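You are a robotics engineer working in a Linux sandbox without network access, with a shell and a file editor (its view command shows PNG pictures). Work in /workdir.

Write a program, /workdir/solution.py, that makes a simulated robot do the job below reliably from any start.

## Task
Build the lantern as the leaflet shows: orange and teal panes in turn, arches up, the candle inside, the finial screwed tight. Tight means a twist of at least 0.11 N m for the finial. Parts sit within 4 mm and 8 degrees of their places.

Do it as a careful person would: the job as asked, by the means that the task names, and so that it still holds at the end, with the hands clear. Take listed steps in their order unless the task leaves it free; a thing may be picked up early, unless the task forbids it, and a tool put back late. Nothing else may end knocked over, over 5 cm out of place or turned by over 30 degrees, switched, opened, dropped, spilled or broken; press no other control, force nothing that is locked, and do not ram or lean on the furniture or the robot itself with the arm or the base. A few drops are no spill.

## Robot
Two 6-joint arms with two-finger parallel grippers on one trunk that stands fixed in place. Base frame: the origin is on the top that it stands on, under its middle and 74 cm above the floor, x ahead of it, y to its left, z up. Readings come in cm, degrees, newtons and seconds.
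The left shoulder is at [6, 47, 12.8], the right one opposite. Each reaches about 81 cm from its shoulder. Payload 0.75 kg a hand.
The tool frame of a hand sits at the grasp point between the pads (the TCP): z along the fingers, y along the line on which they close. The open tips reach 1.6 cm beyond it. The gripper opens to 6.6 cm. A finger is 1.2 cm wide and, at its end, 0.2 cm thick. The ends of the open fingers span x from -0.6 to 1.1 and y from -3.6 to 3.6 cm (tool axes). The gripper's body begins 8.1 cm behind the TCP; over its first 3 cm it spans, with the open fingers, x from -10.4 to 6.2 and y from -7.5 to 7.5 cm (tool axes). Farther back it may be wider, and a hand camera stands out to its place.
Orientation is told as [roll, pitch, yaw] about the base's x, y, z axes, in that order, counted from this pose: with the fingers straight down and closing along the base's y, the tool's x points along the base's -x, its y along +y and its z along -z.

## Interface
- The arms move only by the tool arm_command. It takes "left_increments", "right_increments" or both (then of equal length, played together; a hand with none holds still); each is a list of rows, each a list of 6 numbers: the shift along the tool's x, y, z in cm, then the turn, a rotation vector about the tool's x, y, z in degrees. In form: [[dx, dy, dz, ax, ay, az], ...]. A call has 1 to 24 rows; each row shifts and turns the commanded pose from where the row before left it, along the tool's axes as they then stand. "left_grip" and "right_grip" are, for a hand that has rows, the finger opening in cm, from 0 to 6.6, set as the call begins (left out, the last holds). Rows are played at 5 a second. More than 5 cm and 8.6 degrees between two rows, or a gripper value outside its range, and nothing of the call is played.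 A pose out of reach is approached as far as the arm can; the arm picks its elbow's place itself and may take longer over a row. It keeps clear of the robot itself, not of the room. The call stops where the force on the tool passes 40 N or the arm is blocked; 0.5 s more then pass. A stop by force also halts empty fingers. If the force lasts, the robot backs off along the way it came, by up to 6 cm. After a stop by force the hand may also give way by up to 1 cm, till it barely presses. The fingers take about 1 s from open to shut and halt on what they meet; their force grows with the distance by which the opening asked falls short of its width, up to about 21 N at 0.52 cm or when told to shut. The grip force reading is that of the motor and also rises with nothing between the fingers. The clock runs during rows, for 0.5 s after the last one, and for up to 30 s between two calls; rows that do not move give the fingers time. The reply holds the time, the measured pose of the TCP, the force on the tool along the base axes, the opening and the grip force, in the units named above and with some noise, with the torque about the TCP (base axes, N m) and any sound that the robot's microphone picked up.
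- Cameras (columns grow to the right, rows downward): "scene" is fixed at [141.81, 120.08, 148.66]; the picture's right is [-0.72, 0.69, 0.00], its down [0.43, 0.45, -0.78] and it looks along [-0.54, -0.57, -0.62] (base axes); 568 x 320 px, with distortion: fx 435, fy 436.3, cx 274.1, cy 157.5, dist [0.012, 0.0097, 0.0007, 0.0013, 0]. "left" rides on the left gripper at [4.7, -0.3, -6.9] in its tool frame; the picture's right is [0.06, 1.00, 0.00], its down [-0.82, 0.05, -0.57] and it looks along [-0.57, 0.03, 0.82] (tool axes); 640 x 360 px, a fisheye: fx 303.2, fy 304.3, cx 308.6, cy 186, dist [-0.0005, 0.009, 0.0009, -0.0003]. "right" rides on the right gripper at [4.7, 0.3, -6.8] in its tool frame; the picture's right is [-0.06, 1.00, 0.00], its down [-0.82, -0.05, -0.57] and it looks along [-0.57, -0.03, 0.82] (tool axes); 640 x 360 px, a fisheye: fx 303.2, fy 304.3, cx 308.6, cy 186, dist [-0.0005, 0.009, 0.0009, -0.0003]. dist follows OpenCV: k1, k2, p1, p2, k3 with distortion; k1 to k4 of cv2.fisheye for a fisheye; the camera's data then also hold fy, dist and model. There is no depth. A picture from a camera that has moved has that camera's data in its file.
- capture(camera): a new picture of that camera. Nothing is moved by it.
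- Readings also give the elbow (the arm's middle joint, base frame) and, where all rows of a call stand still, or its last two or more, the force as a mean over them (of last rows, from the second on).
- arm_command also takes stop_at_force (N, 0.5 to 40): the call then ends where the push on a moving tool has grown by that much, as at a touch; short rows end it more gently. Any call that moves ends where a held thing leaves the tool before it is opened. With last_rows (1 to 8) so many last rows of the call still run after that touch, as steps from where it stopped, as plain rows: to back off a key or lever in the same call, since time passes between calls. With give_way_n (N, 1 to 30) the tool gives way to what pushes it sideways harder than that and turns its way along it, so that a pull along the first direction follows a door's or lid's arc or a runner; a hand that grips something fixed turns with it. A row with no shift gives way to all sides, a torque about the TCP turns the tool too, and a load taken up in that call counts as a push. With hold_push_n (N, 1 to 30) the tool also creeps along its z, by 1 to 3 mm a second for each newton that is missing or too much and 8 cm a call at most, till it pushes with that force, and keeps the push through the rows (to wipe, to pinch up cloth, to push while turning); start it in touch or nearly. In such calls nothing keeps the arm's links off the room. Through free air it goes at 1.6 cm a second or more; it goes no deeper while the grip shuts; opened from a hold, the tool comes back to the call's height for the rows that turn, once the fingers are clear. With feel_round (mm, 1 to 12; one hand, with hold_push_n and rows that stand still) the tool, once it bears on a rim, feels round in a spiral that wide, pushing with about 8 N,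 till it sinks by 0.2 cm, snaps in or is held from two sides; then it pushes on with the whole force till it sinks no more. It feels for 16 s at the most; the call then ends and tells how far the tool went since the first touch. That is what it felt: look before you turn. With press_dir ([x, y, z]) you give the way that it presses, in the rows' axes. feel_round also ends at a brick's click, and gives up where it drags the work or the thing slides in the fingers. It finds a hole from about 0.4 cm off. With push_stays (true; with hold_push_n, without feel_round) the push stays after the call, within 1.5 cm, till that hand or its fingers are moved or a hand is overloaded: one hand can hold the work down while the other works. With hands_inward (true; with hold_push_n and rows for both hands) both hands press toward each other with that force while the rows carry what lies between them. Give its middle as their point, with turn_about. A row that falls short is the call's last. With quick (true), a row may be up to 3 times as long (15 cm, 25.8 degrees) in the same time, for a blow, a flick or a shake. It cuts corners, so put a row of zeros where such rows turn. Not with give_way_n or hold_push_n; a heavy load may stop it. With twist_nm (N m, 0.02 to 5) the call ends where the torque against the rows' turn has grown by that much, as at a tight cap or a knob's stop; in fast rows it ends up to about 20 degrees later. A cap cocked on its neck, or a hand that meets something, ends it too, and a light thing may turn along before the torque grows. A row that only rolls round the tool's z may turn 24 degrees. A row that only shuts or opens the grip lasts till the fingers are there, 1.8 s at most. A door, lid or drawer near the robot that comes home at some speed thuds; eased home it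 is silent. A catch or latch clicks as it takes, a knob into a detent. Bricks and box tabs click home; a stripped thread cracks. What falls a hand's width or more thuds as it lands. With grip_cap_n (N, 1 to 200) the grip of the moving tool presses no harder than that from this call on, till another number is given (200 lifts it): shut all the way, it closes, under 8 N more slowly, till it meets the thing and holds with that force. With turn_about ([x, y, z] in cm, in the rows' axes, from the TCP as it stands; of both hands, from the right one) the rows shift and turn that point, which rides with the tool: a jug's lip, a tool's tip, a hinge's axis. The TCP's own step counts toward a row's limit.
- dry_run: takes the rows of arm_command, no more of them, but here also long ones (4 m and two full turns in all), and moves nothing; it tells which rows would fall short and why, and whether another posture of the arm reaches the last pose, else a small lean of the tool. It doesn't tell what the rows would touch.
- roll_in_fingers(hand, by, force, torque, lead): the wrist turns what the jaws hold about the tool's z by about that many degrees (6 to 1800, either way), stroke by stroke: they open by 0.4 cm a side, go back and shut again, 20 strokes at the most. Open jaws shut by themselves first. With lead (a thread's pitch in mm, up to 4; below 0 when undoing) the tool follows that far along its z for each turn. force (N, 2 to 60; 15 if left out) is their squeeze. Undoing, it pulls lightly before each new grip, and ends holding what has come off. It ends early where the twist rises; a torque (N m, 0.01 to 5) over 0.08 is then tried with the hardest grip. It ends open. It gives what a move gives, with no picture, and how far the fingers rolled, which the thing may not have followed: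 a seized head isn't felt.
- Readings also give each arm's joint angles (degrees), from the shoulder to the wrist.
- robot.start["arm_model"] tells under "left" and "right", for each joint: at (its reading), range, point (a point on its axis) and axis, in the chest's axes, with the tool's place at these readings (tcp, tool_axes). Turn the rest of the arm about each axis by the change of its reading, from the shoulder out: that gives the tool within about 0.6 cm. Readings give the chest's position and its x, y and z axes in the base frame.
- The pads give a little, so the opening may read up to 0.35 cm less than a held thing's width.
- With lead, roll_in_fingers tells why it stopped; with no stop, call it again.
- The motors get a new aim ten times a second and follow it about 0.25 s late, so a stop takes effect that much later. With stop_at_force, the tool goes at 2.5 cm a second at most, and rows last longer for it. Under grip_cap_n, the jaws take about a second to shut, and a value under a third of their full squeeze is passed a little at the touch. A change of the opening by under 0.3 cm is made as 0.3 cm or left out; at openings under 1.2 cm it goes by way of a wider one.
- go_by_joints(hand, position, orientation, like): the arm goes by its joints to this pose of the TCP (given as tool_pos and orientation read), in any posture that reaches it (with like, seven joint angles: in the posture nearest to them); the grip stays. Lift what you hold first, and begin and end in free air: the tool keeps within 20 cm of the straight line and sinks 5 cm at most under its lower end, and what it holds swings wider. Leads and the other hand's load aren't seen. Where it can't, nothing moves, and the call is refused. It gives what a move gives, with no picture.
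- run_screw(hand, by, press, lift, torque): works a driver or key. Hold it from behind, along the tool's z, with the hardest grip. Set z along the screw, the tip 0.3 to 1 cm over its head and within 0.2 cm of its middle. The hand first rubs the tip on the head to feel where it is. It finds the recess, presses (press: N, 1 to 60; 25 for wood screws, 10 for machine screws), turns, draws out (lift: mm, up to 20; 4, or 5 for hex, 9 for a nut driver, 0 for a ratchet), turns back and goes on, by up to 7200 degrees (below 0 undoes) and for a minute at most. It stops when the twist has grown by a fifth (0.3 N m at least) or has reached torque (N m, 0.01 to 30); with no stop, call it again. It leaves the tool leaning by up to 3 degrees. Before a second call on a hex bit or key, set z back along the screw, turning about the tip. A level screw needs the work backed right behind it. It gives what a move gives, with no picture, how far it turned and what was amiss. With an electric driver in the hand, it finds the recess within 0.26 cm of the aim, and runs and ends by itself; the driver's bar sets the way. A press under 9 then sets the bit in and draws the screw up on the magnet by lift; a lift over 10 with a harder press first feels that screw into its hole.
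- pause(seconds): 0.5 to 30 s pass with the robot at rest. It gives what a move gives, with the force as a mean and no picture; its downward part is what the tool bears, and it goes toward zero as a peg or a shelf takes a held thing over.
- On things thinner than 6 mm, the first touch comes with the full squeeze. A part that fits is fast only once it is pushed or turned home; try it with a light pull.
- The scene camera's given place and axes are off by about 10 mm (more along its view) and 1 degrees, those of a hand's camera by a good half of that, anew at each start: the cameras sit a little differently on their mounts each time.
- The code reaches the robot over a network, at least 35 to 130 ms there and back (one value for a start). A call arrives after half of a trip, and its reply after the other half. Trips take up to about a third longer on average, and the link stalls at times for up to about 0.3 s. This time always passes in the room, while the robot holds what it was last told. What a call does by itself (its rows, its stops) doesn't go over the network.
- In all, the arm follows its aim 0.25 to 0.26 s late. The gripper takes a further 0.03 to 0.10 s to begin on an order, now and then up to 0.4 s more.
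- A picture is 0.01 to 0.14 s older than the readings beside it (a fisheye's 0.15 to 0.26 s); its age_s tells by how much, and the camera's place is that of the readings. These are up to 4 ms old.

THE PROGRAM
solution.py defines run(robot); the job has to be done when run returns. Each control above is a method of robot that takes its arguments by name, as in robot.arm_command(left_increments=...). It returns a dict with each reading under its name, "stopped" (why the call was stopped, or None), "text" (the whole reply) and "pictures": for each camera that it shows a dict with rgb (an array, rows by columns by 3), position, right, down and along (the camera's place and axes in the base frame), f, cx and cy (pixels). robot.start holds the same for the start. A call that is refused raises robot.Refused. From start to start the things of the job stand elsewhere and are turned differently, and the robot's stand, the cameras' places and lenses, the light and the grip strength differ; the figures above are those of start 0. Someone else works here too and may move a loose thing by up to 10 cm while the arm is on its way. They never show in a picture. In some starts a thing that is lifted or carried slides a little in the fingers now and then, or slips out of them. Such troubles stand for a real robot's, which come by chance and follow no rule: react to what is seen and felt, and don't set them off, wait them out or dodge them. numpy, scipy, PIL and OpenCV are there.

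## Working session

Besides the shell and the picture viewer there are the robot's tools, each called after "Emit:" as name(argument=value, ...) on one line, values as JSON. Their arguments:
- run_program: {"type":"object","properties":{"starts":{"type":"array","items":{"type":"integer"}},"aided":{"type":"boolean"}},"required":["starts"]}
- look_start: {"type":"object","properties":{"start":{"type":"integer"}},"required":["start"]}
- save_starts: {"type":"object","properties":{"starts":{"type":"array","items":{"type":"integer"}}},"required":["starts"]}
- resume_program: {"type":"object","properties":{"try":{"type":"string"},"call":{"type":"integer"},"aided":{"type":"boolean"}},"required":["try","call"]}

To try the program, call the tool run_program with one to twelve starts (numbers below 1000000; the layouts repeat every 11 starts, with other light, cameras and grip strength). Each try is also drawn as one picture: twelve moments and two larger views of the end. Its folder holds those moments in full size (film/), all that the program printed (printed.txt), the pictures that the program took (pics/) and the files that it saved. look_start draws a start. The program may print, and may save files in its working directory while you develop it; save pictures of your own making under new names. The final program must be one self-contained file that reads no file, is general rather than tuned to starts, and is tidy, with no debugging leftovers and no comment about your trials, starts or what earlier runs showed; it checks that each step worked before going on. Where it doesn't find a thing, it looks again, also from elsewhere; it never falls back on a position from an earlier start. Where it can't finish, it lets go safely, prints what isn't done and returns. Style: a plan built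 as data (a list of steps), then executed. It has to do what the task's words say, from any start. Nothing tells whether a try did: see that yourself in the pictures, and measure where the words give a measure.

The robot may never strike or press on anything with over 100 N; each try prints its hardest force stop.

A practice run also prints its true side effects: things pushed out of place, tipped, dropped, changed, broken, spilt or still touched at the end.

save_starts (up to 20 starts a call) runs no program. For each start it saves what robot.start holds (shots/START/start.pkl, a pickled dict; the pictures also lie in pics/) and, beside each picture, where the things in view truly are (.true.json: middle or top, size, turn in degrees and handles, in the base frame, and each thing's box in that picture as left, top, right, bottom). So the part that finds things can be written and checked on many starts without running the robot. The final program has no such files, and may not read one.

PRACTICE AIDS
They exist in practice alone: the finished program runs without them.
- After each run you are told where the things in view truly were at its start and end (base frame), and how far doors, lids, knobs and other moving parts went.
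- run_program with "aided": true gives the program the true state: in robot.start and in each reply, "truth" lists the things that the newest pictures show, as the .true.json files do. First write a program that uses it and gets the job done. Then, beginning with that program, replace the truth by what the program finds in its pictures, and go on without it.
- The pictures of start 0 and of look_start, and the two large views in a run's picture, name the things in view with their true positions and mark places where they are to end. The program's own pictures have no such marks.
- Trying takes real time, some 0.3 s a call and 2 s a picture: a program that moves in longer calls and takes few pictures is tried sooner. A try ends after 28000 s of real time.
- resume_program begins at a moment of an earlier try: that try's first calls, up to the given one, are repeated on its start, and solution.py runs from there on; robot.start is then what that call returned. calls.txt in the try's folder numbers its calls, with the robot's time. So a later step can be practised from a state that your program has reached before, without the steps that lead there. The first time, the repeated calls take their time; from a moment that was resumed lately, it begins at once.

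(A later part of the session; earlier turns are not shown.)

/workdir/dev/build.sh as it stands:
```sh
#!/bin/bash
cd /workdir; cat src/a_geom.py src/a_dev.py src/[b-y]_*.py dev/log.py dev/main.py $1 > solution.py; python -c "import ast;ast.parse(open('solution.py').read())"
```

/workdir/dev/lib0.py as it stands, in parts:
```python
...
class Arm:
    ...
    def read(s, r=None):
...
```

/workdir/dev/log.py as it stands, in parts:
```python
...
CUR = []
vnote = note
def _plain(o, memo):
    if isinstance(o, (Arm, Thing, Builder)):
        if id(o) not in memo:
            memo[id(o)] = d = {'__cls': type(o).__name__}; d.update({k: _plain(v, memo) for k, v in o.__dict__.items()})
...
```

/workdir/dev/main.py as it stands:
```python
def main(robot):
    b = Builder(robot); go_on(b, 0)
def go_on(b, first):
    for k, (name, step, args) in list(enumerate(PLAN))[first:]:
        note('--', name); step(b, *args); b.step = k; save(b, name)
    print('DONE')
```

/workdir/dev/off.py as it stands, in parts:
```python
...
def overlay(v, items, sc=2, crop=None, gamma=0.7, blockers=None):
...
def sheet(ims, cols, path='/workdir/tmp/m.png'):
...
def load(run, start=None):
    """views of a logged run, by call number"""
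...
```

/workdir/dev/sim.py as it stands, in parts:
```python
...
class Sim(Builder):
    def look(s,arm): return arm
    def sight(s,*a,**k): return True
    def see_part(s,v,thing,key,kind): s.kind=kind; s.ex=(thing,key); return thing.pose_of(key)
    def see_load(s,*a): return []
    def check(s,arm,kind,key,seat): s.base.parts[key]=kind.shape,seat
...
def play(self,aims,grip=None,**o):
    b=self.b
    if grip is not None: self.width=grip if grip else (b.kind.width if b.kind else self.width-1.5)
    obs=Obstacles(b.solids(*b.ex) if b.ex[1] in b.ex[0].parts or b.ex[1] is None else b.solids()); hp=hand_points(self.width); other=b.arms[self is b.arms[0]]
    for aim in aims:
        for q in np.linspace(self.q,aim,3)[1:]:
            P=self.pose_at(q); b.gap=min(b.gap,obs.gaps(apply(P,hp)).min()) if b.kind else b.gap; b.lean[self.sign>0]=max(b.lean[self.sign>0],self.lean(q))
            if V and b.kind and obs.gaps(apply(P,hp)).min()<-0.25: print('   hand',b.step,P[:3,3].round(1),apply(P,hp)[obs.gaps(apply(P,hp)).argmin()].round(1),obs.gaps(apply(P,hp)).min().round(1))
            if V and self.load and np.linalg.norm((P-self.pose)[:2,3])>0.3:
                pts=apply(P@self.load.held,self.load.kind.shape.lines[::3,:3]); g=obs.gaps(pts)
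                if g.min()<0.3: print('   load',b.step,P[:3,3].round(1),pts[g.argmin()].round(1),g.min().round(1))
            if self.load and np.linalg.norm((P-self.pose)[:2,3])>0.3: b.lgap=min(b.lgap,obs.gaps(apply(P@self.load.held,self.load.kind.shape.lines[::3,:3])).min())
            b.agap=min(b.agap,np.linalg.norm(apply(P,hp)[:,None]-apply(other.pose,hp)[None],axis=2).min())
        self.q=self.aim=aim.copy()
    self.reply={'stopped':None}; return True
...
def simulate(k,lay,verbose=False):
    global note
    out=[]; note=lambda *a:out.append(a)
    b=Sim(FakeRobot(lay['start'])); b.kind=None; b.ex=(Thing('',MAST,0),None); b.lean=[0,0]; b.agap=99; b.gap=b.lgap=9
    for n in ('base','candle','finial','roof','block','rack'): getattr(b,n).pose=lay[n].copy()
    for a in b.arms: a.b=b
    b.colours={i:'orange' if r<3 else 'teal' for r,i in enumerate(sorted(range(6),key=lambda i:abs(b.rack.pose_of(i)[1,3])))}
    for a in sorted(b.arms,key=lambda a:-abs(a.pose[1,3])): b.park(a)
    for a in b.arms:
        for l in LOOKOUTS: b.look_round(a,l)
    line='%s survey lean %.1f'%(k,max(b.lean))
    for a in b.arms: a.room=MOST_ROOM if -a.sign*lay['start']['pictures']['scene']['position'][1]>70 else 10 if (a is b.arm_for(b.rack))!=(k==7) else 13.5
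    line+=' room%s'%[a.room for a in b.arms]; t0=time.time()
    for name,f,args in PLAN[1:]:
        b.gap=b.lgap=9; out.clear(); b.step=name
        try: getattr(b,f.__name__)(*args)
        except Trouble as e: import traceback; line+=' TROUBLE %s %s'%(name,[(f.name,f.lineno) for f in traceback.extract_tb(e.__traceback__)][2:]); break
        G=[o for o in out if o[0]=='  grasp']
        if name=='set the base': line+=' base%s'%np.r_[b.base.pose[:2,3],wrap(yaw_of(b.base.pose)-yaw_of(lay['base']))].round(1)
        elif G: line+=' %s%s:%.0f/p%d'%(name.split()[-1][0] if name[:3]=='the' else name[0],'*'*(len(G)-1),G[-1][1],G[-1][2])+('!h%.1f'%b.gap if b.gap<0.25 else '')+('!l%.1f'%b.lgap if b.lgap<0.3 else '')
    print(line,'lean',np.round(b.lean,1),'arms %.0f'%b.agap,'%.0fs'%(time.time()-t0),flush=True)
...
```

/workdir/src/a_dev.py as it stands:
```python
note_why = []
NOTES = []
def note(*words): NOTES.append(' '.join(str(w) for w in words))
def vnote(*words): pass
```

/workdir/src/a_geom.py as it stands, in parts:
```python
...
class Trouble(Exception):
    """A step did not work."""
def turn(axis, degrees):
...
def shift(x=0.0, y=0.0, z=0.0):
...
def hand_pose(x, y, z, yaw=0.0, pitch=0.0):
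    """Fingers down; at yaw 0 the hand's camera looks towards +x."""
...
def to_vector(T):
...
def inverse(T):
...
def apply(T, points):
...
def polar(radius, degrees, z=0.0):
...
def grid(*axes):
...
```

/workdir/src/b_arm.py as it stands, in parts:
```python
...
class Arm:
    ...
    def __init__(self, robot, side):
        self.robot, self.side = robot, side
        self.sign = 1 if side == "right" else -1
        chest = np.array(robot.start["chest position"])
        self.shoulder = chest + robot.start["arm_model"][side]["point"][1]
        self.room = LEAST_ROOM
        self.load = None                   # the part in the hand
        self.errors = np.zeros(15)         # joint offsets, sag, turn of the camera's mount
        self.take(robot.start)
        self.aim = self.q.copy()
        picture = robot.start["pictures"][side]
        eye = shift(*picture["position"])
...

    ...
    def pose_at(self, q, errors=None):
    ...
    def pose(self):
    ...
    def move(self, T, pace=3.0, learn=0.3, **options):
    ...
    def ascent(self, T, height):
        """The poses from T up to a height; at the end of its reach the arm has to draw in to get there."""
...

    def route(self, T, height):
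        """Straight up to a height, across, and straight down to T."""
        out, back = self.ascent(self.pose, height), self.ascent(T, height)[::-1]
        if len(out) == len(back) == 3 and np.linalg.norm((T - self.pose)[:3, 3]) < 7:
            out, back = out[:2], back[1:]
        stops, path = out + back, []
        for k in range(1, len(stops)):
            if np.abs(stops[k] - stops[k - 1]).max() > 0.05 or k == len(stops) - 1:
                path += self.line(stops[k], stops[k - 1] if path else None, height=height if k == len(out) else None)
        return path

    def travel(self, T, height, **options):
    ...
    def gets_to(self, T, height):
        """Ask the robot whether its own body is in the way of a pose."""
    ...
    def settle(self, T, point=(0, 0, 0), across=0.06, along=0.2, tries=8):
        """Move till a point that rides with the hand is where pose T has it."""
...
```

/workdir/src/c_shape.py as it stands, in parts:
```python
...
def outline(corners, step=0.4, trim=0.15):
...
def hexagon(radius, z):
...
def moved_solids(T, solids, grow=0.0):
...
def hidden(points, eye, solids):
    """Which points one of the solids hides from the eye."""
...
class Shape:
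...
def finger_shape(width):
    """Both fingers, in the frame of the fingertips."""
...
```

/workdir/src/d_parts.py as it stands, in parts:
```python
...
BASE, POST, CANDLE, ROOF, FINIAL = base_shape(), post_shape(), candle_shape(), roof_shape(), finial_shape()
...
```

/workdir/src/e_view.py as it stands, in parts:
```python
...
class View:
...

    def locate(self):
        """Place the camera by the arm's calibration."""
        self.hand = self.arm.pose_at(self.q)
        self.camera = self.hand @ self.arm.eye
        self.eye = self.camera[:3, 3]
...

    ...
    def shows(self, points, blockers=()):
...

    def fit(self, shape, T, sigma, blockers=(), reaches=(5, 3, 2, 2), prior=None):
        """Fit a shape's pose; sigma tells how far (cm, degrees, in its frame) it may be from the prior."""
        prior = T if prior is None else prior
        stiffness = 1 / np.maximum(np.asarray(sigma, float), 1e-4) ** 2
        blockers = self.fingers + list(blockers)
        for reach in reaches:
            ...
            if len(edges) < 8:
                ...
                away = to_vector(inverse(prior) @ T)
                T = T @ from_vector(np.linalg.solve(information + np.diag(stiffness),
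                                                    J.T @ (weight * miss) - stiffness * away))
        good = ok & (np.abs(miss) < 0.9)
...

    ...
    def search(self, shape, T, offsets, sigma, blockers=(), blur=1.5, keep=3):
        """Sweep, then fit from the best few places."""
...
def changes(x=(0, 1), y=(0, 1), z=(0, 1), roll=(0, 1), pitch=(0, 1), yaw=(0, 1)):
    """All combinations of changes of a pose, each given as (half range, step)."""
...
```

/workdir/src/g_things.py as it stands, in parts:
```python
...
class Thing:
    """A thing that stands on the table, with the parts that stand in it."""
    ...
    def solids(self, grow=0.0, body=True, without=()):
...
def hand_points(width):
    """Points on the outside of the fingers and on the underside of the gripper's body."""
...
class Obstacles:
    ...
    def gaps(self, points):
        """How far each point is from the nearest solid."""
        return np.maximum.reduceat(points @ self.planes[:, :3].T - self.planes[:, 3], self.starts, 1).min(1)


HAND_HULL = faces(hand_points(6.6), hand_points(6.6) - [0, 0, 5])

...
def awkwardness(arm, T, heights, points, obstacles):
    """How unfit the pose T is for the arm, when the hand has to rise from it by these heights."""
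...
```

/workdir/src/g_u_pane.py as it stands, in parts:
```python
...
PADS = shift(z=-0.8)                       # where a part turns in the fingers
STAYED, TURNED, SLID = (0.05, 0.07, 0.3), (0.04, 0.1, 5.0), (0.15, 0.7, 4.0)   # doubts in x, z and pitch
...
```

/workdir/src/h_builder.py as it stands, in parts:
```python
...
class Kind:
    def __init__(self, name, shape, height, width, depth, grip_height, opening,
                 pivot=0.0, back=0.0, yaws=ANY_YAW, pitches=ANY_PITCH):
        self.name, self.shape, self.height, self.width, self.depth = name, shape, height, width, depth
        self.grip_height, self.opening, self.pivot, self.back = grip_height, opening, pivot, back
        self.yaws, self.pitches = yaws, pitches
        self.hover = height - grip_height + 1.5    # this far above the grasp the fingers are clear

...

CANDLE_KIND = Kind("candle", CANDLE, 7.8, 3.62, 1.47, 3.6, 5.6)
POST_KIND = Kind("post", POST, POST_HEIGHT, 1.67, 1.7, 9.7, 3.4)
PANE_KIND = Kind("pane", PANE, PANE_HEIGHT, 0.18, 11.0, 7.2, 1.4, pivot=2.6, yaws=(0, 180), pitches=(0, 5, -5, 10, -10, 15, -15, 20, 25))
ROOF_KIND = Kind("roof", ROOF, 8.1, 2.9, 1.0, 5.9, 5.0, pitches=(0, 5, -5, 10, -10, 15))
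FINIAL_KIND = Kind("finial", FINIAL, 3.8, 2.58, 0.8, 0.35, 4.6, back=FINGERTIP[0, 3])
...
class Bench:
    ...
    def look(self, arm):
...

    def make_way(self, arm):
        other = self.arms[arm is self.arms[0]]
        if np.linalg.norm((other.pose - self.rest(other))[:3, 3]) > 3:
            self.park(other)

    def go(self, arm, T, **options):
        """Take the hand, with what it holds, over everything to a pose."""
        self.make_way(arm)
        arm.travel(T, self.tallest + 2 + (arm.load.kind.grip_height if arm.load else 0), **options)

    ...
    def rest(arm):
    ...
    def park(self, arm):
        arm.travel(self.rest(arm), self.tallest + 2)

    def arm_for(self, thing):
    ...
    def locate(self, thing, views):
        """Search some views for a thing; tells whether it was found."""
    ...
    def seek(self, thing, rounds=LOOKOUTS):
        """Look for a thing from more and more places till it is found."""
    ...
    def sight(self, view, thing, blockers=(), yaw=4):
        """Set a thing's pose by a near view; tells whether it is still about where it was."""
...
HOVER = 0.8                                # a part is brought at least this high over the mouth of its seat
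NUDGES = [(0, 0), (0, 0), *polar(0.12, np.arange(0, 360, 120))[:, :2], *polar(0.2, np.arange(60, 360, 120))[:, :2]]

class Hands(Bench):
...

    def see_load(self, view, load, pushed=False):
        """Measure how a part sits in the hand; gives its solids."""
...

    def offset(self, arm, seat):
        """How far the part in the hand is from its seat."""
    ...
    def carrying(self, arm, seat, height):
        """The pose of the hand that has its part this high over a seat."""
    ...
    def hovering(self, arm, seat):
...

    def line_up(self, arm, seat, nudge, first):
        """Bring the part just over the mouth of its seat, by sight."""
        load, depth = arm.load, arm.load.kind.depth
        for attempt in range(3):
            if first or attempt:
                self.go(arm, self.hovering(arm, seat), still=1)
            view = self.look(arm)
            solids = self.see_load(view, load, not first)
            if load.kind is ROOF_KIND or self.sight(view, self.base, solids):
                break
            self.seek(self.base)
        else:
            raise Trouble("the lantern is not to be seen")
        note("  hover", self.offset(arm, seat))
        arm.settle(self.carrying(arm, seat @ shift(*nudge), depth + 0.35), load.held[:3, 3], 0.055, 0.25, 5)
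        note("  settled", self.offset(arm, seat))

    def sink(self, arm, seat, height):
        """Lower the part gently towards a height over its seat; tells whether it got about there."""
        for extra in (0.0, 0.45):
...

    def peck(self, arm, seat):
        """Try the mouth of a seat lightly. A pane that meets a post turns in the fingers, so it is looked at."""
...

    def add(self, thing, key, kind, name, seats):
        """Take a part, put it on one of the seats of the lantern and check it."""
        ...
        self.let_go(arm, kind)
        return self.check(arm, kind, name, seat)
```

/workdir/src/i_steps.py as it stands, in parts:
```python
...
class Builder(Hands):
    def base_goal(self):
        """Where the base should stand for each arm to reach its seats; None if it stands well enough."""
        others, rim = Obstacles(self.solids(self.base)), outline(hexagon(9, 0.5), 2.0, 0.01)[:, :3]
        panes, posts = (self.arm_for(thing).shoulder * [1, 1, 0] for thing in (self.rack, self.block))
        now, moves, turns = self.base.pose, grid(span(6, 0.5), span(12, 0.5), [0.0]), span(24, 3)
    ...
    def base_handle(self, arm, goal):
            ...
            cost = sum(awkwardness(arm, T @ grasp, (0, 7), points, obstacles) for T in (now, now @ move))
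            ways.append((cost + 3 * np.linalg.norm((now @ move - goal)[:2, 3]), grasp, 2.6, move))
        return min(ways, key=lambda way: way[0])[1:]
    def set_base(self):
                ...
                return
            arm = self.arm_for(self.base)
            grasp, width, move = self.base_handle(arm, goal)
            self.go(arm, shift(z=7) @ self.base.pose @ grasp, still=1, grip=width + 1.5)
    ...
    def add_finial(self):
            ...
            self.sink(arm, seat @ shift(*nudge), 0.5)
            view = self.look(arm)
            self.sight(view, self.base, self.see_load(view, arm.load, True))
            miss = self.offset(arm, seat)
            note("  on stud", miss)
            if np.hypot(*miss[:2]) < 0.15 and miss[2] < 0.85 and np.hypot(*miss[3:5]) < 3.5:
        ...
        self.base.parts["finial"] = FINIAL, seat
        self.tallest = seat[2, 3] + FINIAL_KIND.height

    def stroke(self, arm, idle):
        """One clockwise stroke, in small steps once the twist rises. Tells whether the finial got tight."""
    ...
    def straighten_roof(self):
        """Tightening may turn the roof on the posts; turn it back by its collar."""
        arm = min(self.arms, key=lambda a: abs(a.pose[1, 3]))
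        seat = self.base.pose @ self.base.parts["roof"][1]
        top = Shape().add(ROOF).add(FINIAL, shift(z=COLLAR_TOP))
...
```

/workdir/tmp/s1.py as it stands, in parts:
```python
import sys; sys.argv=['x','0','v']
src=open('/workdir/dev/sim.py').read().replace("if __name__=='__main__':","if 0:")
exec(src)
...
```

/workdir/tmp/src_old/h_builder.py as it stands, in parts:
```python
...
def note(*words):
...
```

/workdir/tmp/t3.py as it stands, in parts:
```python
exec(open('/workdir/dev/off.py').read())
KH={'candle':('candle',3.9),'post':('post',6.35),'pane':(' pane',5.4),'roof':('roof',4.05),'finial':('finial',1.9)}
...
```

```bash
cd /workdir
cat > tmp/t2.py <<'E'
import pickle
L=pickle.load(open('/workdir/runs/034_start229/log.pkl','rb'))
for n,name,kw,r in L['calls']:
    if 178<=n<=186 and name=='arm_command': print(n,len(kw['right_increments']),r['time'],r['right_tool_pos'],r['right_gripper_width'],r['right_grip_force'],r['right_wrist_force'])
print([o for o in L.get('odd',[]) if 170<o[0]<200])
import collections,glob,re
C=collections.Counter()
for f in glob.glob('/workdir/runs/034*/log.pkl'):
    for n,ls in pickle.load(open(f,'rb')).get('odd',[]):
        for l in ls: C[re.sub(r'[-\d.]+','#',l)[:110]]+=1
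for k,v in C.most_common(14): print(v,k)
E
python tmp/t2.py
```

```text
178 1 294.4 [18.13, -34.36, 11.74] 3.38 0.0 [1.3, 0.3, -3.7]
179 1 295.1 [18.16, -34.4, 11.74] 3.38 0.1 [-1.9, 0.5, -3.5]
180 1 296.3 [18.13, -34.45, 11.77] 1.68 32.6 [-3.0, -1.8, -0.7]
181 24 301.7 [11.16, -1.78, 16.54] 1.66 32.9 [1.4, 10.2, 17.1]
182 1 302.4 [11.16, -1.78, 16.54] 1.66 33.3 [0.3, 9.1, 17.1]
184 1 304.5 [11.47, -1.4, 15.97] 1.68 33.2 [1.4, 10.6, 25.0]
185 1 305.3 [11.17, -1.58, 14.71] 1.74 32.7 [0.8, 2.1, 21.3]
186 1 306.0 [11.16, -1.83, 14.66] 1.68 32.4 [1.8, 8.1, 21.9]
[(173, ['every row is in reach']), (196, ['every row is in reach'])]
101 every row is in reach
3 stopped in row # (right hand): the torque grew by the amount asked; the commanded pose is now the measured one
1 right hand would fall short: row #, # (row #: the arm would meet the robot's body; short by # cm and # degrees
```

```bash
cd /workdir && cp -r src src_v34 && python - <<'E'
import re
def sub(path, old, new, count=1):
    s=open(path).read(); assert old in s,(path,old); open(path,'w').write(s.replace(old,new,count))
# memory
sub('src/g_things.py','''        return np.maximum.reduceat(points @ self.planes[:, :3].T - self.planes[:, 3], self.starts, 1).min(1)''',
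'''        return np.concatenate([np.maximum.reduceat(some @ self.planes[:, :3].T - self.planes[:, 3], self.starts, 1).min(1)
                               for some in np.array_split(points, len(points) // 500 + 1)])''')
sub('src/g_things.py','hand_points(6.6) - [0, 0, 5])','hand_points(6.6) - [0, 0, 8])')
sub('src/i_steps.py','grasp, 2.6, move','grasp, 2.16, move')
sub('src/i_steps.py','''        others, rim = Obstacles(self.solids(self.base)), outline(hexagon(9, 0.5), 2.0, 0.01)[:, :3]
''','''        others = Obstacles([s for thing in self.things[1:] for s in thing.solids(without=thing.parts)])
        rim = outline(hexagon(9, 0.5), 2.0, 0.01)[:, :3]
''')
# view
sub('src/e_view.py','''    def locate(self):
        """Place the camera by the arm's calibration."""
        self.hand = self.arm.pose_at(self.q)
''','''    def locate(self, correction=np.eye(4)):
        """Place the camera by the arm's calibration."""
        self.hand = correction @ self.arm.pose_at(self.q)
''')
sub('src/e_view.py','''    def fit(self, shape, T, sigma, blockers=(), reaches=(5, 3, 2, 2), prior=None):
        """Fit a shape's pose; sigma tells how far (cm, degrees, in its frame) it may be from the prior."""
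        prior = T if prior is None else prior
        stiffness = 1 / np.maximum(np.asarray(sigma, float), 1e-4) ** 2
''','''    def fit(self, shape, T, sigma, blockers=(), reaches=(5, 3, 2, 2), prior=None, known=0.0):
        """Fit a shape's pose; sigma tells how far (cm, degrees, in its frame) it may be from the prior.

        known is the information that another view gave about the prior.
        """
        prior = T if prior is None else prior
        stiffness = np.diag(1 / np.maximum(np.asarray(sigma, float), 1e-4) ** 2) + known
''')
sub('src/e_view.py','''np.linalg.solve(information + np.diag(stiffness),
                                                    J.T @ (weight * miss) - stiffness * away))''','''np.linalg.solve(information + stiffness, J.T @ (weight * miss) - stiffness @ away))''')
sub('src/b_arm.py','''        self.load = None                   # the part in the hand
''','''        self.load = None                   # the part in the hand
        self.watching = None               # while it watches the other hand: the lantern's pose as it sees it
''')
h='src/h_builder.py'
sub(h,'''    def make_way(self, arm):
        other = self.arms[arm is self.arms[0]]
        if np.linalg.norm((other.pose - self.rest(other))[:3, 3]) > 3:
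            self.park(other)
''','''    def other(self, arm):
        return self.arms[arm is self.arms[0]]

    def make_way(self, arm):
        other = self.other(arm)
        if np.linalg.norm((other.pose - self.rest(other))[:3, 3]) > 3:
            self.park(other)

    def clearance(self, arm):
        """The height at which a hand, with what it holds, passes over everything."""
        return self.tallest + 2 + (arm.load.kind.grip_height if arm.load else 0)
''')
sub(h,'''        arm.travel(T, self.tallest + 2 + (arm.load.kind.grip_height if arm.load else 0), **options)''','''        arm.travel(T, self.clearance(arm), **options)''')
sub(h,'''        arm.travel(self.rest(arm), self.tallest + 2)''','''        arm.travel(self.rest(arm), self.clearance(arm))''')
s=open(h).read()
a=s.index('    def see_load('); b=s.index('    def offset(')
s=s[:a]+'''    def watch(self, arm, seat):
        """Send the other hand to where it has a good side view of the part over its seat."""
        other, load, hand = self.other(arm), arm.load, self.hovering(arm, seat)
        way = [*map(arm.pose_at, arm.route(hand, self.clearance(arm))), self.carrying(arm, seat, 0)]
        obstacles = Obstacles(self.solids() + [moved_solids(T, [HAND_HULL], 2.5)[0] for T in way])
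        blockers = self.solids() + moved_solids(hand, finger_shape(arm.width).solids)
        part, points = apply(hand @ load.held, load.kind.shape.lines[::5, :3]), hand_points(6.6)
        target = apply(self.base.pose, [*seat[:2, 3] / 2, np.clip(seat[2, 3] + load.kind.depth, 8, 17)])
        ways = []
        for bearing, distance, elevation in VIEWPOINTS * [-other.sign, 1, 1]:
            direction = polar(np.cos(np.radians(elevation)), bearing, np.sin(np.radians(elevation)))
            eye, T = target + distance * direction, hand_pose(0, 0, 0, bearing + 180, elevation - 55)
            T = shift(*eye - (T @ other.eye)[:3, 3]) @ T
            if awkwardness(other, T, (0,), points, obstacles) < 2.5:
                shown = 1 - hidden(part, eye, blockers).mean()
                ways.append((shown * min(abs(direction @ hand[:3, 1]), 0.7) / distance, T, bearing, distance, elevation))
        for way in sorted(ways, key=lambda way: -way[0]):
            T = way[1]
            if other.gets_to(T, self.clearance(other)):
                other.travel(T, self.clearance(other), still=1, grip=6.6)
                other.watching = self.base.pose
                note("  watch", round(way[0] * 100, 2), np.array(way[2:]), len(ways))
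                return
        raise Trouble("there is no side view of the %s" % load.kind.name)

    def side_view(self, arm):
        """A picture by the watching hand, placed so that it shows the lantern where this arm has it."""
        other = self.other(arm)
        view, shape = self.look(other), self.base.shape()
        blockers = self.solids(self.base, grow=0.1) + moved_solids(arm.pose, finger_shape(arm.width).solids, 0.2)
        if arm.load:
            blockers += moved_solids(arm.pose @ arm.load.held, arm.load.kind.shape.solids, 0.2)
        sigma = [1, 1, 0.5, 0.5, 0.5, 2]
        fit = max(view.fit(shape, other.watching, sigma, blockers, prior=self.base.pose),
                  view.search(shape, self.base.pose, changes((1.2, 0.15), (1.2, 0.15), (0.6, 0.15)), sigma, blockers, keep=1),
                  key=lambda f: f.count * f.share)
        note("  anchor", round(fit.share, 2), fit.count, to_vector(inverse(self.base.pose) @ fit.pose))
        other.watching = fit.pose
        view.locate(self.base.pose @ inverse(fit.pose))
        return view

    def see_load(self, arm, own=None):
        """Measure how a part sits in the hand: it may slide or swing between the pads, which the side view shows."""
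        load, side = arm.load, self.side_view(arm)
        pivot = PADS @ turn(1, np.degrees(np.arctan2(load.held[0, 2], load.held[2, 2])))
        shape, T = Shape().add(load.kind.shape, inverse(pivot) @ load.held), arm.pose @ pivot
        blockers = self.solids() + moved_solids(arm.pose, finger_shape(arm.width).solids, 0.1)
        sigma = [0.3, 0.02, 0.3, 0.1, 3, 0.1]
        side.debug = shape, T, blockers
        fit = side.fit(shape, T, sigma, blockers)
        wide = side.search(shape, T, changes(x=(0.6, 0.15), z=(2.4, 0.15), pitch=(12, 1.5)) - [0, 0, 1, 0, 0, 0], sigma, blockers, keep=2)
        fit = wide if wide.count * wide.share > 1.05 * fit.count * fit.share else fit
        note("  side", round(fit.share, 2), fit.count, to_vector(inverse(T) @ fit.pose))
        if fit.share < 0.4:
            raise Trouble("the %s is not to be seen in the hand" % load.kind.name)
        if own:
            sigma = [0, 0.05, 0, 0.5, 0, 1] if load.kind is PANE_KIND else [0.3, 0.1, 0.3, 1, 2, 3]
            near = own.fit(shape, fit.pose, sigma, known=fit.information)
            note("  held", round(near.share, 2), near.count, to_vector(inverse(fit.pose) @ near.pose))
            fit = near
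        load.held = inverse(arm.pose) @ fit.pose @ inverse(pivot) @ load.held

'''+s[b:]
a=s.index('    def line_up('); b=s.index('    def sink(')
s=s[:a]+'''    def line_up(self, arm, seat, nudge, first):
        """Bring the part just over the mouth of its seat, by sight."""
        load, depth = arm.load, arm.load.kind.depth
        for attempt in range(3):
            if first or attempt:
                self.watch(arm, seat)
                arm.travel(self.hovering(arm, seat), self.clearance(arm), still=1)
            view = self.look(arm)
            if load.kind is ROOF_KIND or self.sight(view, self.base, moved_solids(view.hand @ load.held, load.kind.shape.solids, 0.15)):
                break
            self.seek(self.base)
        else:
            raise Trouble("the lantern is not to be seen")
        self.see_load(arm, view)
        note("  hover", self.offset(arm, seat))
        arm.settle(self.carrying(arm, seat @ shift(*nudge), depth + 0.35), load.held[:3, 3], 0.055, 0.25, 5)
        note("  settled", self.offset(arm, seat))

'''+s[b:]
a=s.index('    def peck('); b=s.index('    def add(')
s=s[:a]+'''    def height_left(self, arm, seat):
        """Look from the side at how high over its seat the highest point of the part's foot is."""
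        self.see_load(arm)
        miss = self.offset(arm, seat)
        note("  left", miss)
        return miss[2] + arm.load.kind.foot * np.radians(np.hypot(*miss[3:5]))

    def insert(self, arm, seat):
        """Put the part in the hand into its seat: try the mouth lightly, and go on only if it enters."""
        depth = arm.load.kind.depth
        for count, nudge in enumerate(NUDGES):
            self.line_up(arm, seat, nudge, count == 0)
            aim = seat @ shift(*nudge)
            if self.sink(arm, aim, depth - 0.6) and self.height_left(arm, seat) < depth - 0.2:
                all(self.sink(arm, aim, height) for height in np.linspace(depth - 0.6, 0, int(depth / 3) + 2)[1:])
                if self.height_left(arm, seat) < 0.45 + 0.1 * depth:
                    return
            arm.move(self.hovering(arm, seat), pace=1.2, still=1)
        raise Trouble("the %s does not go into its place" % arm.load.kind.name)

    def check(self, arm, kind, key, seat):
        """Look at a part that was put in, and note it as a part of the lantern."""
        view = self.side_view(arm)
        self.base.parts[key] = kind.shape, seat
        blockers = self.solids(self.base, key, 0.03) + moved_solids(arm.pose, finger_shape(arm.width).solids, 0.1)
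        fit = view.search(kind.shape, self.base.pose @ seat, changes(z=(1.5, 0.1)), [0.1, 0.1, 0.5, 1, 1, 3], blockers, keep=2)
        miss = to_vector(inverse(self.base.pose @ seat) @ fit.pose)
        note("  check", round(fit.share, 2), fit.count, miss)
        return fit

'''+s[b:]
s=s.replace('''    def __init__(self, name, shape, height, width, depth, grip_height, opening,
                 pivot=0.0,''','''    def __init__(self, name, shape, height, width, depth, grip_height, opening,
                 foot=0.0, pivot=0.0,''').replace('''        self.yaws, self.pitches = yaws, pitches
''','''        self.foot, self.yaws, self.pitches = foot, yaws, pitches
''').replace("7.2, 1.4, pivot=2.6","7.2, 1.4, foot=2.85, pivot=2.6").replace("1.47, 3.6, 5.6)","1.47, 3.6, 5.6, foot=1.9)").replace("1.0, 5.9, 5.0, pitches","1.0, 5.9, 5.0, foot=6.5, pitches")
s=s.replace('''NUDGES = ''','''PADS = shift(z=-0.8)                       # where a part swings in the fingers
VIEWPOINTS = grid(np.arange(15, 140, 10), [26, 30, 34, 38], [20, 30, 40])   # bearing, distance, elevation
NUDGES = ''',1)
open(h,'w').write(s)
sub('src/i_steps.py','''            view = self.look(arm)
            self.sight(view, self.base, self.see_load(view, arm.load, True))
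''','''            view = self.look(arm)
            self.sight(view, self.base, moved_solids(view.hand @ arm.load.held, FINIAL.solids, 0.1))
            self.see_load(arm, view)
''')
E
mv src/g_u_pane.py tmp/g_u_pane.py
sed -i 's/    def see_load(s,\*a): return \[\]/    def see_load(s,*a): return []\n    def side_view(s,arm): return arm/; /def peck/d' dev/sim.py
python - <<'E'
s=open('/workdir/dev/sim.py').read()
s=s.replace("def look(s,arm): return arm","def look(s,arm): arm.hand=arm.pose; return arm")
s=s.replace("""+('!l%.1f'%b.lgap if b.lgap<0.3 else '')""","""+('!l%.1f'%b.lgap if b.lgap<0.3 else '')+''.join('<%.1f %d,%d,%d n%d>'%(o[1],*o[2],o[3]) for o in out if o[0]=='  watch')""")
s=s.replace("(b.kind.width if b.kind else self.width-1.5)","(b.kind.width if b.kind else self.width-1.5)")
open('/workdir/dev/sim.py','w').write(s)
E
(python dev/sim.py "[0,3,6]" & python dev/sim.py "[7,9,4]"; wait)
```

```text
0 survey lean 9.5 room[10, 13.5] base[17.2  0.7 -0. ] c:0/p0<2.1 25,26,20 n40> p:2/p5<1.5 15,30,20 n37> p:0/p-5<1.5 135,26,20 n24> p:1/p5<1.4 65,30,20 n37> p:0/p0<1.8 55,30,20 n39> p:0/p0<1.9 125,26,20 n58> p:0/p0<1.6 115,26,20 n66> o:4/p-5!l0.1<2.4 -55,26,20 n67> o:7/p-10<2.1 -135,30,20 n39> o:3/p0<2.4 -125,26,20 n50> t:3/p0<2.1 -25,30,20 n40> t:7/p10!l0.0<2.2 -45,30,20 n57> t:0/p0!l0.1<2.5 -115,26,20 n82> r*:0/p5<2.2 -25,30,20 n44> f*:0/p0<1.5 75,26,20 n47> lean [10.3 13.7] arms 1 10s
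7 survey lean 9.5 room[13.5, 10] base[16.8  1.8  0. ] c:2/p5<2.0 25,26,20 n43> p:2/p-10<1.8 75,30,20 n45> p:1/p-5<1.6 15,26,20 n49> p:1/p5<1.6 65,30,20 n38> p:0/p0<1.6 15,26,20 n56> p:0/p0<1.5 135,26,20 n84> p:0/p5<1.7 105,26,20 n72> o:3/p0<2.4 -45,26,20 n44> o:7/p-5!l0.0<2.1 -65,30,20 n29> o:3/p0<2.4 -125,26,20 n42> t:3/p0!l0.0<2.1 -135,30,20 n30> t:4/p-5!l0.0<2.1 -35,30,20 n29> t:0/p0!l0.1<2.5 -105,26,30 n74> r*:0/p5<2.2 -25,30,20 n36> f*:1/p0<1.6 85,26,20 n63> lean [13.7  9.5] arms 1 12s
3 survey lean 9.5 room[13.5, 23.0] base[17.  -1.5 -6. ] c:0/p0<2.0 -115,26,20 n75> p:3/p-10<1.8 -85,30,20 n69> p:1/p-5<1.6 -45,30,20 n63> p:1/p5<1.6 -95,30,20 n66> p:0/p5<1.4 -105,26,20 n68> p:4/p15<1.5 -45,26,20 n67> p:4/p15<1.6 -135,30,40 n83> o:4/p-5!l0.1<2.4 75,26,20 n64> o:7/p-10<2.1 25,30,20 n42> o:3/p0!l0.0<2.4 15,26,20 n55> t:3/p0!l0.0<2.1 135,30,20 n41> t:5/p-5!l0.0<2.1 135,30,20 n40> t:1/p0!l0.1<2.5 55,26,20 n85> r*:0/p0!l0.3<2.6 135,26,20 n47> f*:1/p0<1.8 -65,26,20 n93> lean [13.2 20.1] arms 2 10s
9 survey lean 9.5 room[10, 13.5] base[17.1  1.3  6. ] c:0/p0<2.1 35,26,20 n43> p:2/p5<1.7 75,30,20 n53> p:2/p-5<1.5 135,26,20 n24> p:0/p0<1.4 25,26,20 n51> p:2/p10<1.4 135,26,20 n24> p:2/p10<1.4 45,26,20 n41> p:0/p0<1.6 45,26,20 n59> o:16/p15!h-0.1!l-0.3<2.5 -45,26,20 n92> o:5/p-5<2.1 -135,30,20 n40> o:3/p0<2.4 -135,26,20 n50> t:3/p0<2.1 -25,30,20 n41> t:7/p-10!l0.0<2.1 -45,30,20 n44> t:0/p0!l0.1<2.5 -115,26,20 n82> r*:0/p0<2.6 -25,26,20 n49> f*:1/p0<1.5 75,26,20 n46> lean [10.3 13.7] arms 1 9s
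6 survey lean 9.5 room[10, 13.5] base[16.4 -0.6 27.2] c:0/p5<1.8 25,30,20 n36> p:1/p0<1.5 15,26,20 n33> p:0/p0<1.5 135,26,20 n20> p:1/p5<1.5 65,30,20 n31> p:0/p0<1.9 55,30,20 n40> p:0/p0<1.8 125,26,20 n62> p:0/p5<1.6 95,26,20 n62> o:8/p5<2.5 -45,26,20 n96> o:10/p15<2.3 -75,26,20 n60> o:3/p0<2.4 -135,26,20 n49> t:6/p0<2.1 -25,30,20 n38> t:10/p15!l0.0<2.3 -85,26,20 n56> t:4/p15!l0.1<2.4 -75,26,20 n75> r*:1/p5<2.6 -135,26,20 n52> f*:0/p0!h0.0<1.3 75,26,20 n50> lean [10.3 13.7] arms 2 10s
4 survey lean 9.5 room[13.5, 23.0] base[16.9 -1.6  0. ] c:0/p0<2.0 -125,26,20 n76> p:2/p-5<1.6 -95,30,20 n59> p:0/p-5<1.8 -135,30,20 n70> p:1/p5<1.5 -125,26,20 n76> p:1/p5!h0.2<1.6 -95,30,20 n73> p:4/p15<1.2 -135,30,20 n59> p:6/p20<1.3 -135,30,20 n58> o:7/p-10!h0.2!l0.1<2.5 115,26,20 n74> o:5/p-5!l-0.0<2.2 35,30,20 n43> o:4/p0!l0.0<2.4 15,26,20 n43> t:3/p0<2.1 125,30,20 n45> t:7/p5<2.3 55,26,20 n52> t:1/p0<2.5 35,26,20 n77> r*:0/p0<2.6 135,26,20 n47> f*:1/p0<1.8 -55,26,20 n93> lean [13.  19.8] arms 1 10s
```

```bash
cd /workdir && python - <<'E'
s=open('/workdir/dev/sim.py').read()
s=s.replace("""            b.agap=min(b.agap,np.linalg.norm(apply(P,hp)[:,None]-apply(other.pose,hp)[None],axis=2).min())""","""            g=Obstacles(moved_solids(other.pose,[HAND_HULL])).gaps(apply(P,hp)).min(); b.agap=min(b.agap,g)
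            if V and g<2.5: print('   arms',b.step,self.side,self.load is not None,P[:3,3].round(1),other.pose[:3,3].round(1),g.round(1))""")
open('/workdir/dev/sim.py','w').write(s)
E
python dev/sim.py "[0]" v | cut -c1-130 | head -40
```

```text
   arms post 3 left False [12.5 15.7 17.4] [21.9  5.  14.2] 2.1
   arms post 3 left False [13.9 16.2 17.8] [21.9  5.  14.2] 0.8
   arms post 3 left False [15.5 17.  18.4] [21.9  5.  14.2] -0.3
   arms post 3 left False [17.  17.8 18.9] [21.9  5.  14.2] -0.1
   arms post 3 left False [18.5 18.8 19.5] [21.9  5.  14.2] 0.0
   arms post 3 left False [20.  19.9 20.2] [21.9  5.  14.2] -0.2
   arms post 3 left False [21.3 21.1 20.8] [21.9  5.  14.2] -0.2
   arms post 3 left False [22.5 22.3 21.5] [21.9  5.  14.2] -0.3
   arms post 3 left False [23.5 23.5 22.1] [21.9  5.  14.2] 0.5
   arms post 3 left False [24.4 24.7 22.9] [21.9  5.  14.2] 1.7
   arms post 6 left False [10.1 12.7 17.3] [12.6 -4.  15.2] 1.6
   arms post 6 left False [11.5 13.1 17.7] [12.6 -4.  15.2] 0.4
   arms post 6 left False [13.2 13.8 18.2] [12.6 -4.  15.2] 1.5
   arms post 6 left False [14.9 14.6 18.7] [12.6 -4.  15.2] 2.3
   arms post 6 left False [16.6 15.7 19.4] [12.6 -4.  15.2] 2.1
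   load orange pane 1 [13.   4.5 20.9] [11.3  2.7 13.7] 0.1
   load orange pane 1 [13.   4.5 20.9] [11.3  2.7 13.7] 0.1
   arms orange pane 3 right False [  4.5 -16.2  20. ] [16.  -4.8 15.5] 2.4
   arms orange pane 3 right False [  5.6 -16.3  20.1] [16.  -4.8 15.5] 2.0
   arms orange pane 3 right False [  6.6 -16.5  20.3] [16.  -4.8 15.5] 1.7
   arms orange pane 3 right False [  7.9 -16.7  20.4] [16.  -4.8 15.5] 1.4
   arms orange pane 3 right False [  9.2 -17.   20.6] [16.  -4.8 15.5] 1.1
   arms orange pane 3 right False [ 10.7 -17.4  20.9] [16.  -4.8 15.5] 0.9
   arms orange pane 3 right False [ 12.1 -17.9  21.2] [16.  -4.8 15.5] 0.5
   arms orange pane 3 right False [ 13.6 -18.5  21.6] [16.  -4.8 15.5] 0.2
   arms orange pane 3 right False [ 15.1 -19.2  21.9] [16.  -4.8 15.5] -0.0
   arms orange pane 3 right False [ 16.5 -19.9  22.3] [16.  -4.8 15.5] -0.2
   arms orange pane 3 right False [ 17.9 -20.8  22.7] [16.  -4.8 15.5] 0.7
   arms orange pane 3 right False [ 19.2 -21.6  23. ] [16.  -4.8 15.5] 1.8
   arms teal pane 1 right False [ 17.1 -14.7  19.7] [22.6  2.2 14.8] 2.1
   arms teal pane 1 right False [ 18.7 -15.8  20.2] [22.6  2.2 14.8] 1.3
   load teal pane 2 [20.7 -3.8 20.7] [19.1 -5.4 13.6] 0.0
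   load teal pane 2 [20.7 -3.8 20.7] [19.1 -5.4 13.6] 0.0
   load teal pane 3 [18.6  6.  20.7] [21.2  5.1 13.7] 0.1
   load teal pane 3 [18.6  6.  20.7] [21.2  5.1 13.7] 0.1
0 survey lean 9.5 room[10, 13.5] base[17.2  0.7 -0. ] c:0/p0<2.1 25,26,20 n40> p:2/p5<1.5 15,30,20 n37> p:0/p-5<1.5 135,26,20 n24>
```

```bash
cd /workdir && python - <<'E'
def sub(path, old, new, count=1):
    s=open(path).read(); assert old in s,(path,old); open(path,'w').write(s.replace(old,new,count))
h='src/h_builder.py'
sub(h,'''        way = [*map(arm.pose_at, arm.route(hand, self.clearance(arm))), self.carrying(arm, seat, 0)]
''','''        there_and_back = arm.route(hand, self.clearance(arm)) + arm.route(self.rest(arm), self.tallest + 2, self.carrying(arm, seat, 0))
        way = map(arm.pose_at, there_and_back)
''')
sub(h,'''        return self.check(arm, kind, name, seat)
''','''        self.check(arm, kind, name, seat)
        self.park(arm)
''')
sub('src/b_arm.py','''    def route(self, T, height):
        """Straight up to a height, across, and straight down to T."""
        out, back = self.ascent(self.pose, height), self.ascent(T, height)[::-1]
        if len(out) == len(back) == 3 and np.linalg.norm((T - self.pose)[:3, 3]) < 7:
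''','''    def route(self, T, height, start=None):
        """Straight up to a height, across, and straight down to T."""
        out, back = self.ascent(self.pose if start is None else start, height), self.ascent(T, height)[::-1]
        if len(out) == len(back) == 3 and np.linalg.norm((T - out[0])[:3, 3]) < 7:
''')
sub('src/b_arm.py','stops[k - 1] if path else None,','stops[k - 1] if path else start,')
sub('src/i_steps.py','''        self.tallest = seat[2, 3] + FINIAL_KIND.height
''','''        self.tallest = seat[2, 3] + FINIAL_KIND.height
        self.park(arm)
''')
sub('src/i_steps.py','''        arm = min(self.arms, key=lambda a: abs(a.pose[1, 3]))
''','''        arm = self.arm_for(self.base)
''')
E
sed -i "s/''.join('<%.1f %d,%d,%d n%d>'%(o\[1\],\*o\[2\],o\[3\])/''.join('<%.1f>'%o[1]/" dev/sim.py
(python dev/sim.py "[0,1,2,3,6]" & python dev/sim.py "[7,9,4,5,8,10]"; wait) | sed 's/![l]-\?0\.[01]//g'
```

```text
0 survey lean 9.5 room[10, 13.5] base[17.2  0.7 -0. ] c:0/p0<2.0> p:2/p5<1.4> p:0/p-5<1.5> p:1/p5<1.4> p:0/p0<1.6> p:0/p0<1.9> p:0/p0<1.6> o:4/p-5<2.4> o:7/p-10<2.0> o:3/p0<2.4> t:3/p0<2.0> t:7/p10<2.2> t:0/p0<2.5> r*:0/p5<2.2> f*:0/p0<1.5> lean [10.3 13.8] arms 4 27s
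7 survey lean 9.5 room[13.5, 10] base[16.8  1.8  0. ] c:2/p5<1.9> p:2/p-10<1.7> p:1/p-5<1.2> p:1/p5<1.5> p:0/p0<1.3> p:0/p0<1.5> p:0/p5<1.7> o:3/p0<2.4> o:7/p-5<2.1> o:3/p0<2.4> t:3/p0<2.1> t:4/p-5<2.1> t:0/p0<2.5> r*:0/p5<2.1> f*:1/p0<1.6> lean [13.7  9.5] arms 3 30s
1 survey lean 9.5 room[10, 13.5] base[16.8  1.8 -0. ] c:0/p0<1.8> p:3/p-10<1.7> p:1/p-5<1.4> p:0/p5<1.5> p:0/p0<1.3> p:0/p0<1.6> p:0/p0<1.7> o:4/p0<2.5> o:3/p0<2.1> o:4/p-5<2.1> t:3/p0<2.4> t:7/p-5<2.1> t:0/p0<2.4> r*:0/p0<2.2> f*:1/p0<1.4> lean [ 9.7 13.8] arms 3 29s
9 survey lean 9.5 room[10, 13.5] base[17.1  1.3  6. ] c:0/p0<2.0> p:2/p5<1.6> p:2/p-5<1.5> p:0/p0<1.2> p:2/p10<1.5> p:2/p10<1.2> p:0/p0<1.5> o:16/p15!h-0.1!l-0.3<2.5> o:5/p-5<2.1> o:3/p0<2.4> t:3/p0<2.1> t:7/p-10<2.1> t:0/p0<2.5> r*:0/p0<2.2> f*:1/p0<1.5> lean [10.3 13.7] arms 4 29s
2 survey lean 9.5 room[23.0, 13.5] base[17.4  1.  14.9] c:0/p0<1.8> p:2/p5<1.7> p:0/p-5<1.7> p:1/p5<1.5> p:0/p0<1.7> p:0/p0<1.8> p:0/p0<1.8> o:7/p-10<2.4> o:6/p-10<2.0> o:3/p0<2.4> t:3/p0<2.0> t:7/p-10<2.1> t:0/p0<2.5> r*:0/p0<2.2> f*:1/p0<1.8> lean [16.1 13.8] arms 3 51s
4 survey lean 9.5 room[13.5, 23.0] base[16.9 -1.6  0. ] c:0/p0<2.0> p:2/p-5<1.6> p:0/p-5<1.8> p:1/p5<1.5> p:1/p5!h0.2<1.6> p:4/p15<1.2> p:6/p20<1.2> o:7/p-10!h0.2<2.5> o:5/p-5<2.2> o:4/p0<2.1> t:3/p0<2.1> t:7/p5<2.0> t:1/p0<2.4> r*:0/p0<2.5> f*:1/p0<1.8> lean [13.  19.8] arms 3 50s
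3 survey lean 9.5 room[13.5, 23.0] base[17.  -1.5 -6. ] c:0/p0<2.0> p:3/p-10<1.8> p:1/p-5<1.6> p:1/p5<1.6> p:0/p5<1.6> p:4/p15<1.3> p:4/p15<1.6> o:4/p-5<2.4> o:7/p-10<2.1> o:3/p0<2.1> t:3/p0<2.1> t:5/p-5<2.1> t:1/p0<2.5> r*:0/p0<2.6> f*:1/p0<1.8> lean [13.2 20.1] arms 3 45s
5 survey lean 9.5 room[13.5, 23.0] base[17.2 -1.5 11.9] c:0/p0<2.1> p:2/p-5<1.7> p:1/p-5<1.7> p:2/p10<1.7> p:2/p10<1.3> p:7/p20<2.2> p:10/p25<1.2> o:4/p0<2.5> o:5/p-5<2.1> o:3/p0<2.1> t:3/p0<2.4> t:7/p-10<2.1> t:0/p0<2.4> r*:0/p0<2.6> f*:1/p0<1.8> lean [13.8 20. ] arms 3 46s
6 survey lean 9.5 room[10, 13.5] base[16.4 -0.6 27.2] c:0/p5<1.8> p:1/p0<1.6> p:0/p0<1.5> p:1/p5<1.5> p:0/p0<1.6> p:0/p0<1.8> p:0/p5<1.7> o:8/p5<2.5> o:10/p15<2.2> o:3/p0<2.4> t:6/p0<2.1> t:10/p15<2.3> t:4/p15<2.4> r*:1/p5<2.6> f*:0/p0!h0.0<1.3> lean [ 9.9 13.7] arms 3 29s
8 survey lean 9.5 room[10, 13.5] base[17.2  1.5 -0. ] c:0/p0<1.8> p:3/p-10<1.6> p:0/p-5<1.4> p:1/p5<1.5> p:0/p0<1.7> p:0/p0<1.7> p:0/p0<1.2> o:4/p0<2.4> o:5/p-5<2.1> o:3/p0<2.4> t:3/p0<2.1> t:7/p-10<2.1> t:1/p5<2.5> r*:2/p10<2.2> f*:1/p0<1.5> lean [ 9.8 13.8] arms 3 28s
10 survey lean 9.5 room[10, 13.5] base[ 17.5   1.5 -24. ] c:0/p0<2.0> p:2/p-5<1.4> p:1/p-5<1.6> p:0/p5<1.5> p:0/p0<1.5> p:0/p0<1.6> p:0/p5<1.6> o:13/p15!h0.2<2.5> o:3/p0<2.1> o:5/p-5<2.1> t:3/p0<2.4> t:6/p-10<2.0> t:0/p0<2.4> r*:0/p0<2.2> f*:1/p0<1.4> lean [10.1 13.8] arms 3 10s
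```

```bash
cd /workdir && python - <<'E'
def sub(path, old, new, count=1):
    s=open(path).read(); assert old in s,(path,old); open(path,'w').write(s.replace(old,new,count))
h='src/h_builder.py'
sub(h,'''        side.debug = shape, T, blockers
''','')
sub(h,'''        note("  side", round(fit.share, 2), fit.count, to_vector(inverse(T) @ fit.pose))
''','''        note("  side", round(fit.share, 2), fit.count, to_vector(inverse(T) @ fit.pose))
        vdebug(side, shape, T, fit, blockers)
''')
sub(h,'''            fit = near
''','''            vdebug(own, shape, fit.pose, near, [])
            fit = near
''')
sub(h,'''        note("  check", round(fit.share, 2), fit.count, miss)
''','''        note("  check", round(fit.share, 2), fit.count, miss)
        vdebug(view, kind.shape, self.base.pose @ seat, fit, blockers)
''')
open('src/a_dev.py','a').write("def vdebug(*a): pass\n")
sub('dev/log.py','''vnote = note
''','''vnote = note
def vdebug(view, shape, T, fit, blockers):
    view.rec['debug'] = dict(hand=view.hand, shape=dict(shape.__dict__), T=T, pose=fit.pose, share=fit.share, blockers=[b.astype(np.float32) for b in blockers], lantern=(CUR[1].base.pose, {k: ([n for n, g in globals().items() if g is s][0], t) for k, (s, t) in CUR[1].base.parts.items()}))
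''')
sub('dev/main.py','''def go_on(b, first):
''','''def go_on(b, first):
    CUR[1:] = [b]
''')
open('dev/off.py','a').write('''
def dbg(V, n):
    v = V[n]; d = v.rec['debug']; v.locate(); v.locate(d['hand'] @ inverse(v.hand)); s = Shape(); s.__dict__.update(d['shape'])
    lan = Thing('base', BASE, 60, {k: (globals()[a], t) for k, (a, t) in d['lantern'][1].items()}, d['lantern'][0])
    return v, s, d, lan
def showd(V, ns, cols=3, sc=2, crop=(260, 250), lantern=False):
    ims = []
    for n in ns:
        v, s, d, lan = dbg(V, n)
        im = overlay(v, [(s, d['pose'])] + [(lan.shape(), lan.pose)] * lantern, sc, crop, blockers=v.fingers + ([] if lantern else d['blockers'])).copy()
        cv2.putText(im, '%d %.2f' % (n, d['share']), (3, 14), 0, 0.5, (0, 255, 255), 1); ims.append(im)
    sheet(ims, cols)
''')
E
dev/build.sh
```

```text
(no output)
```

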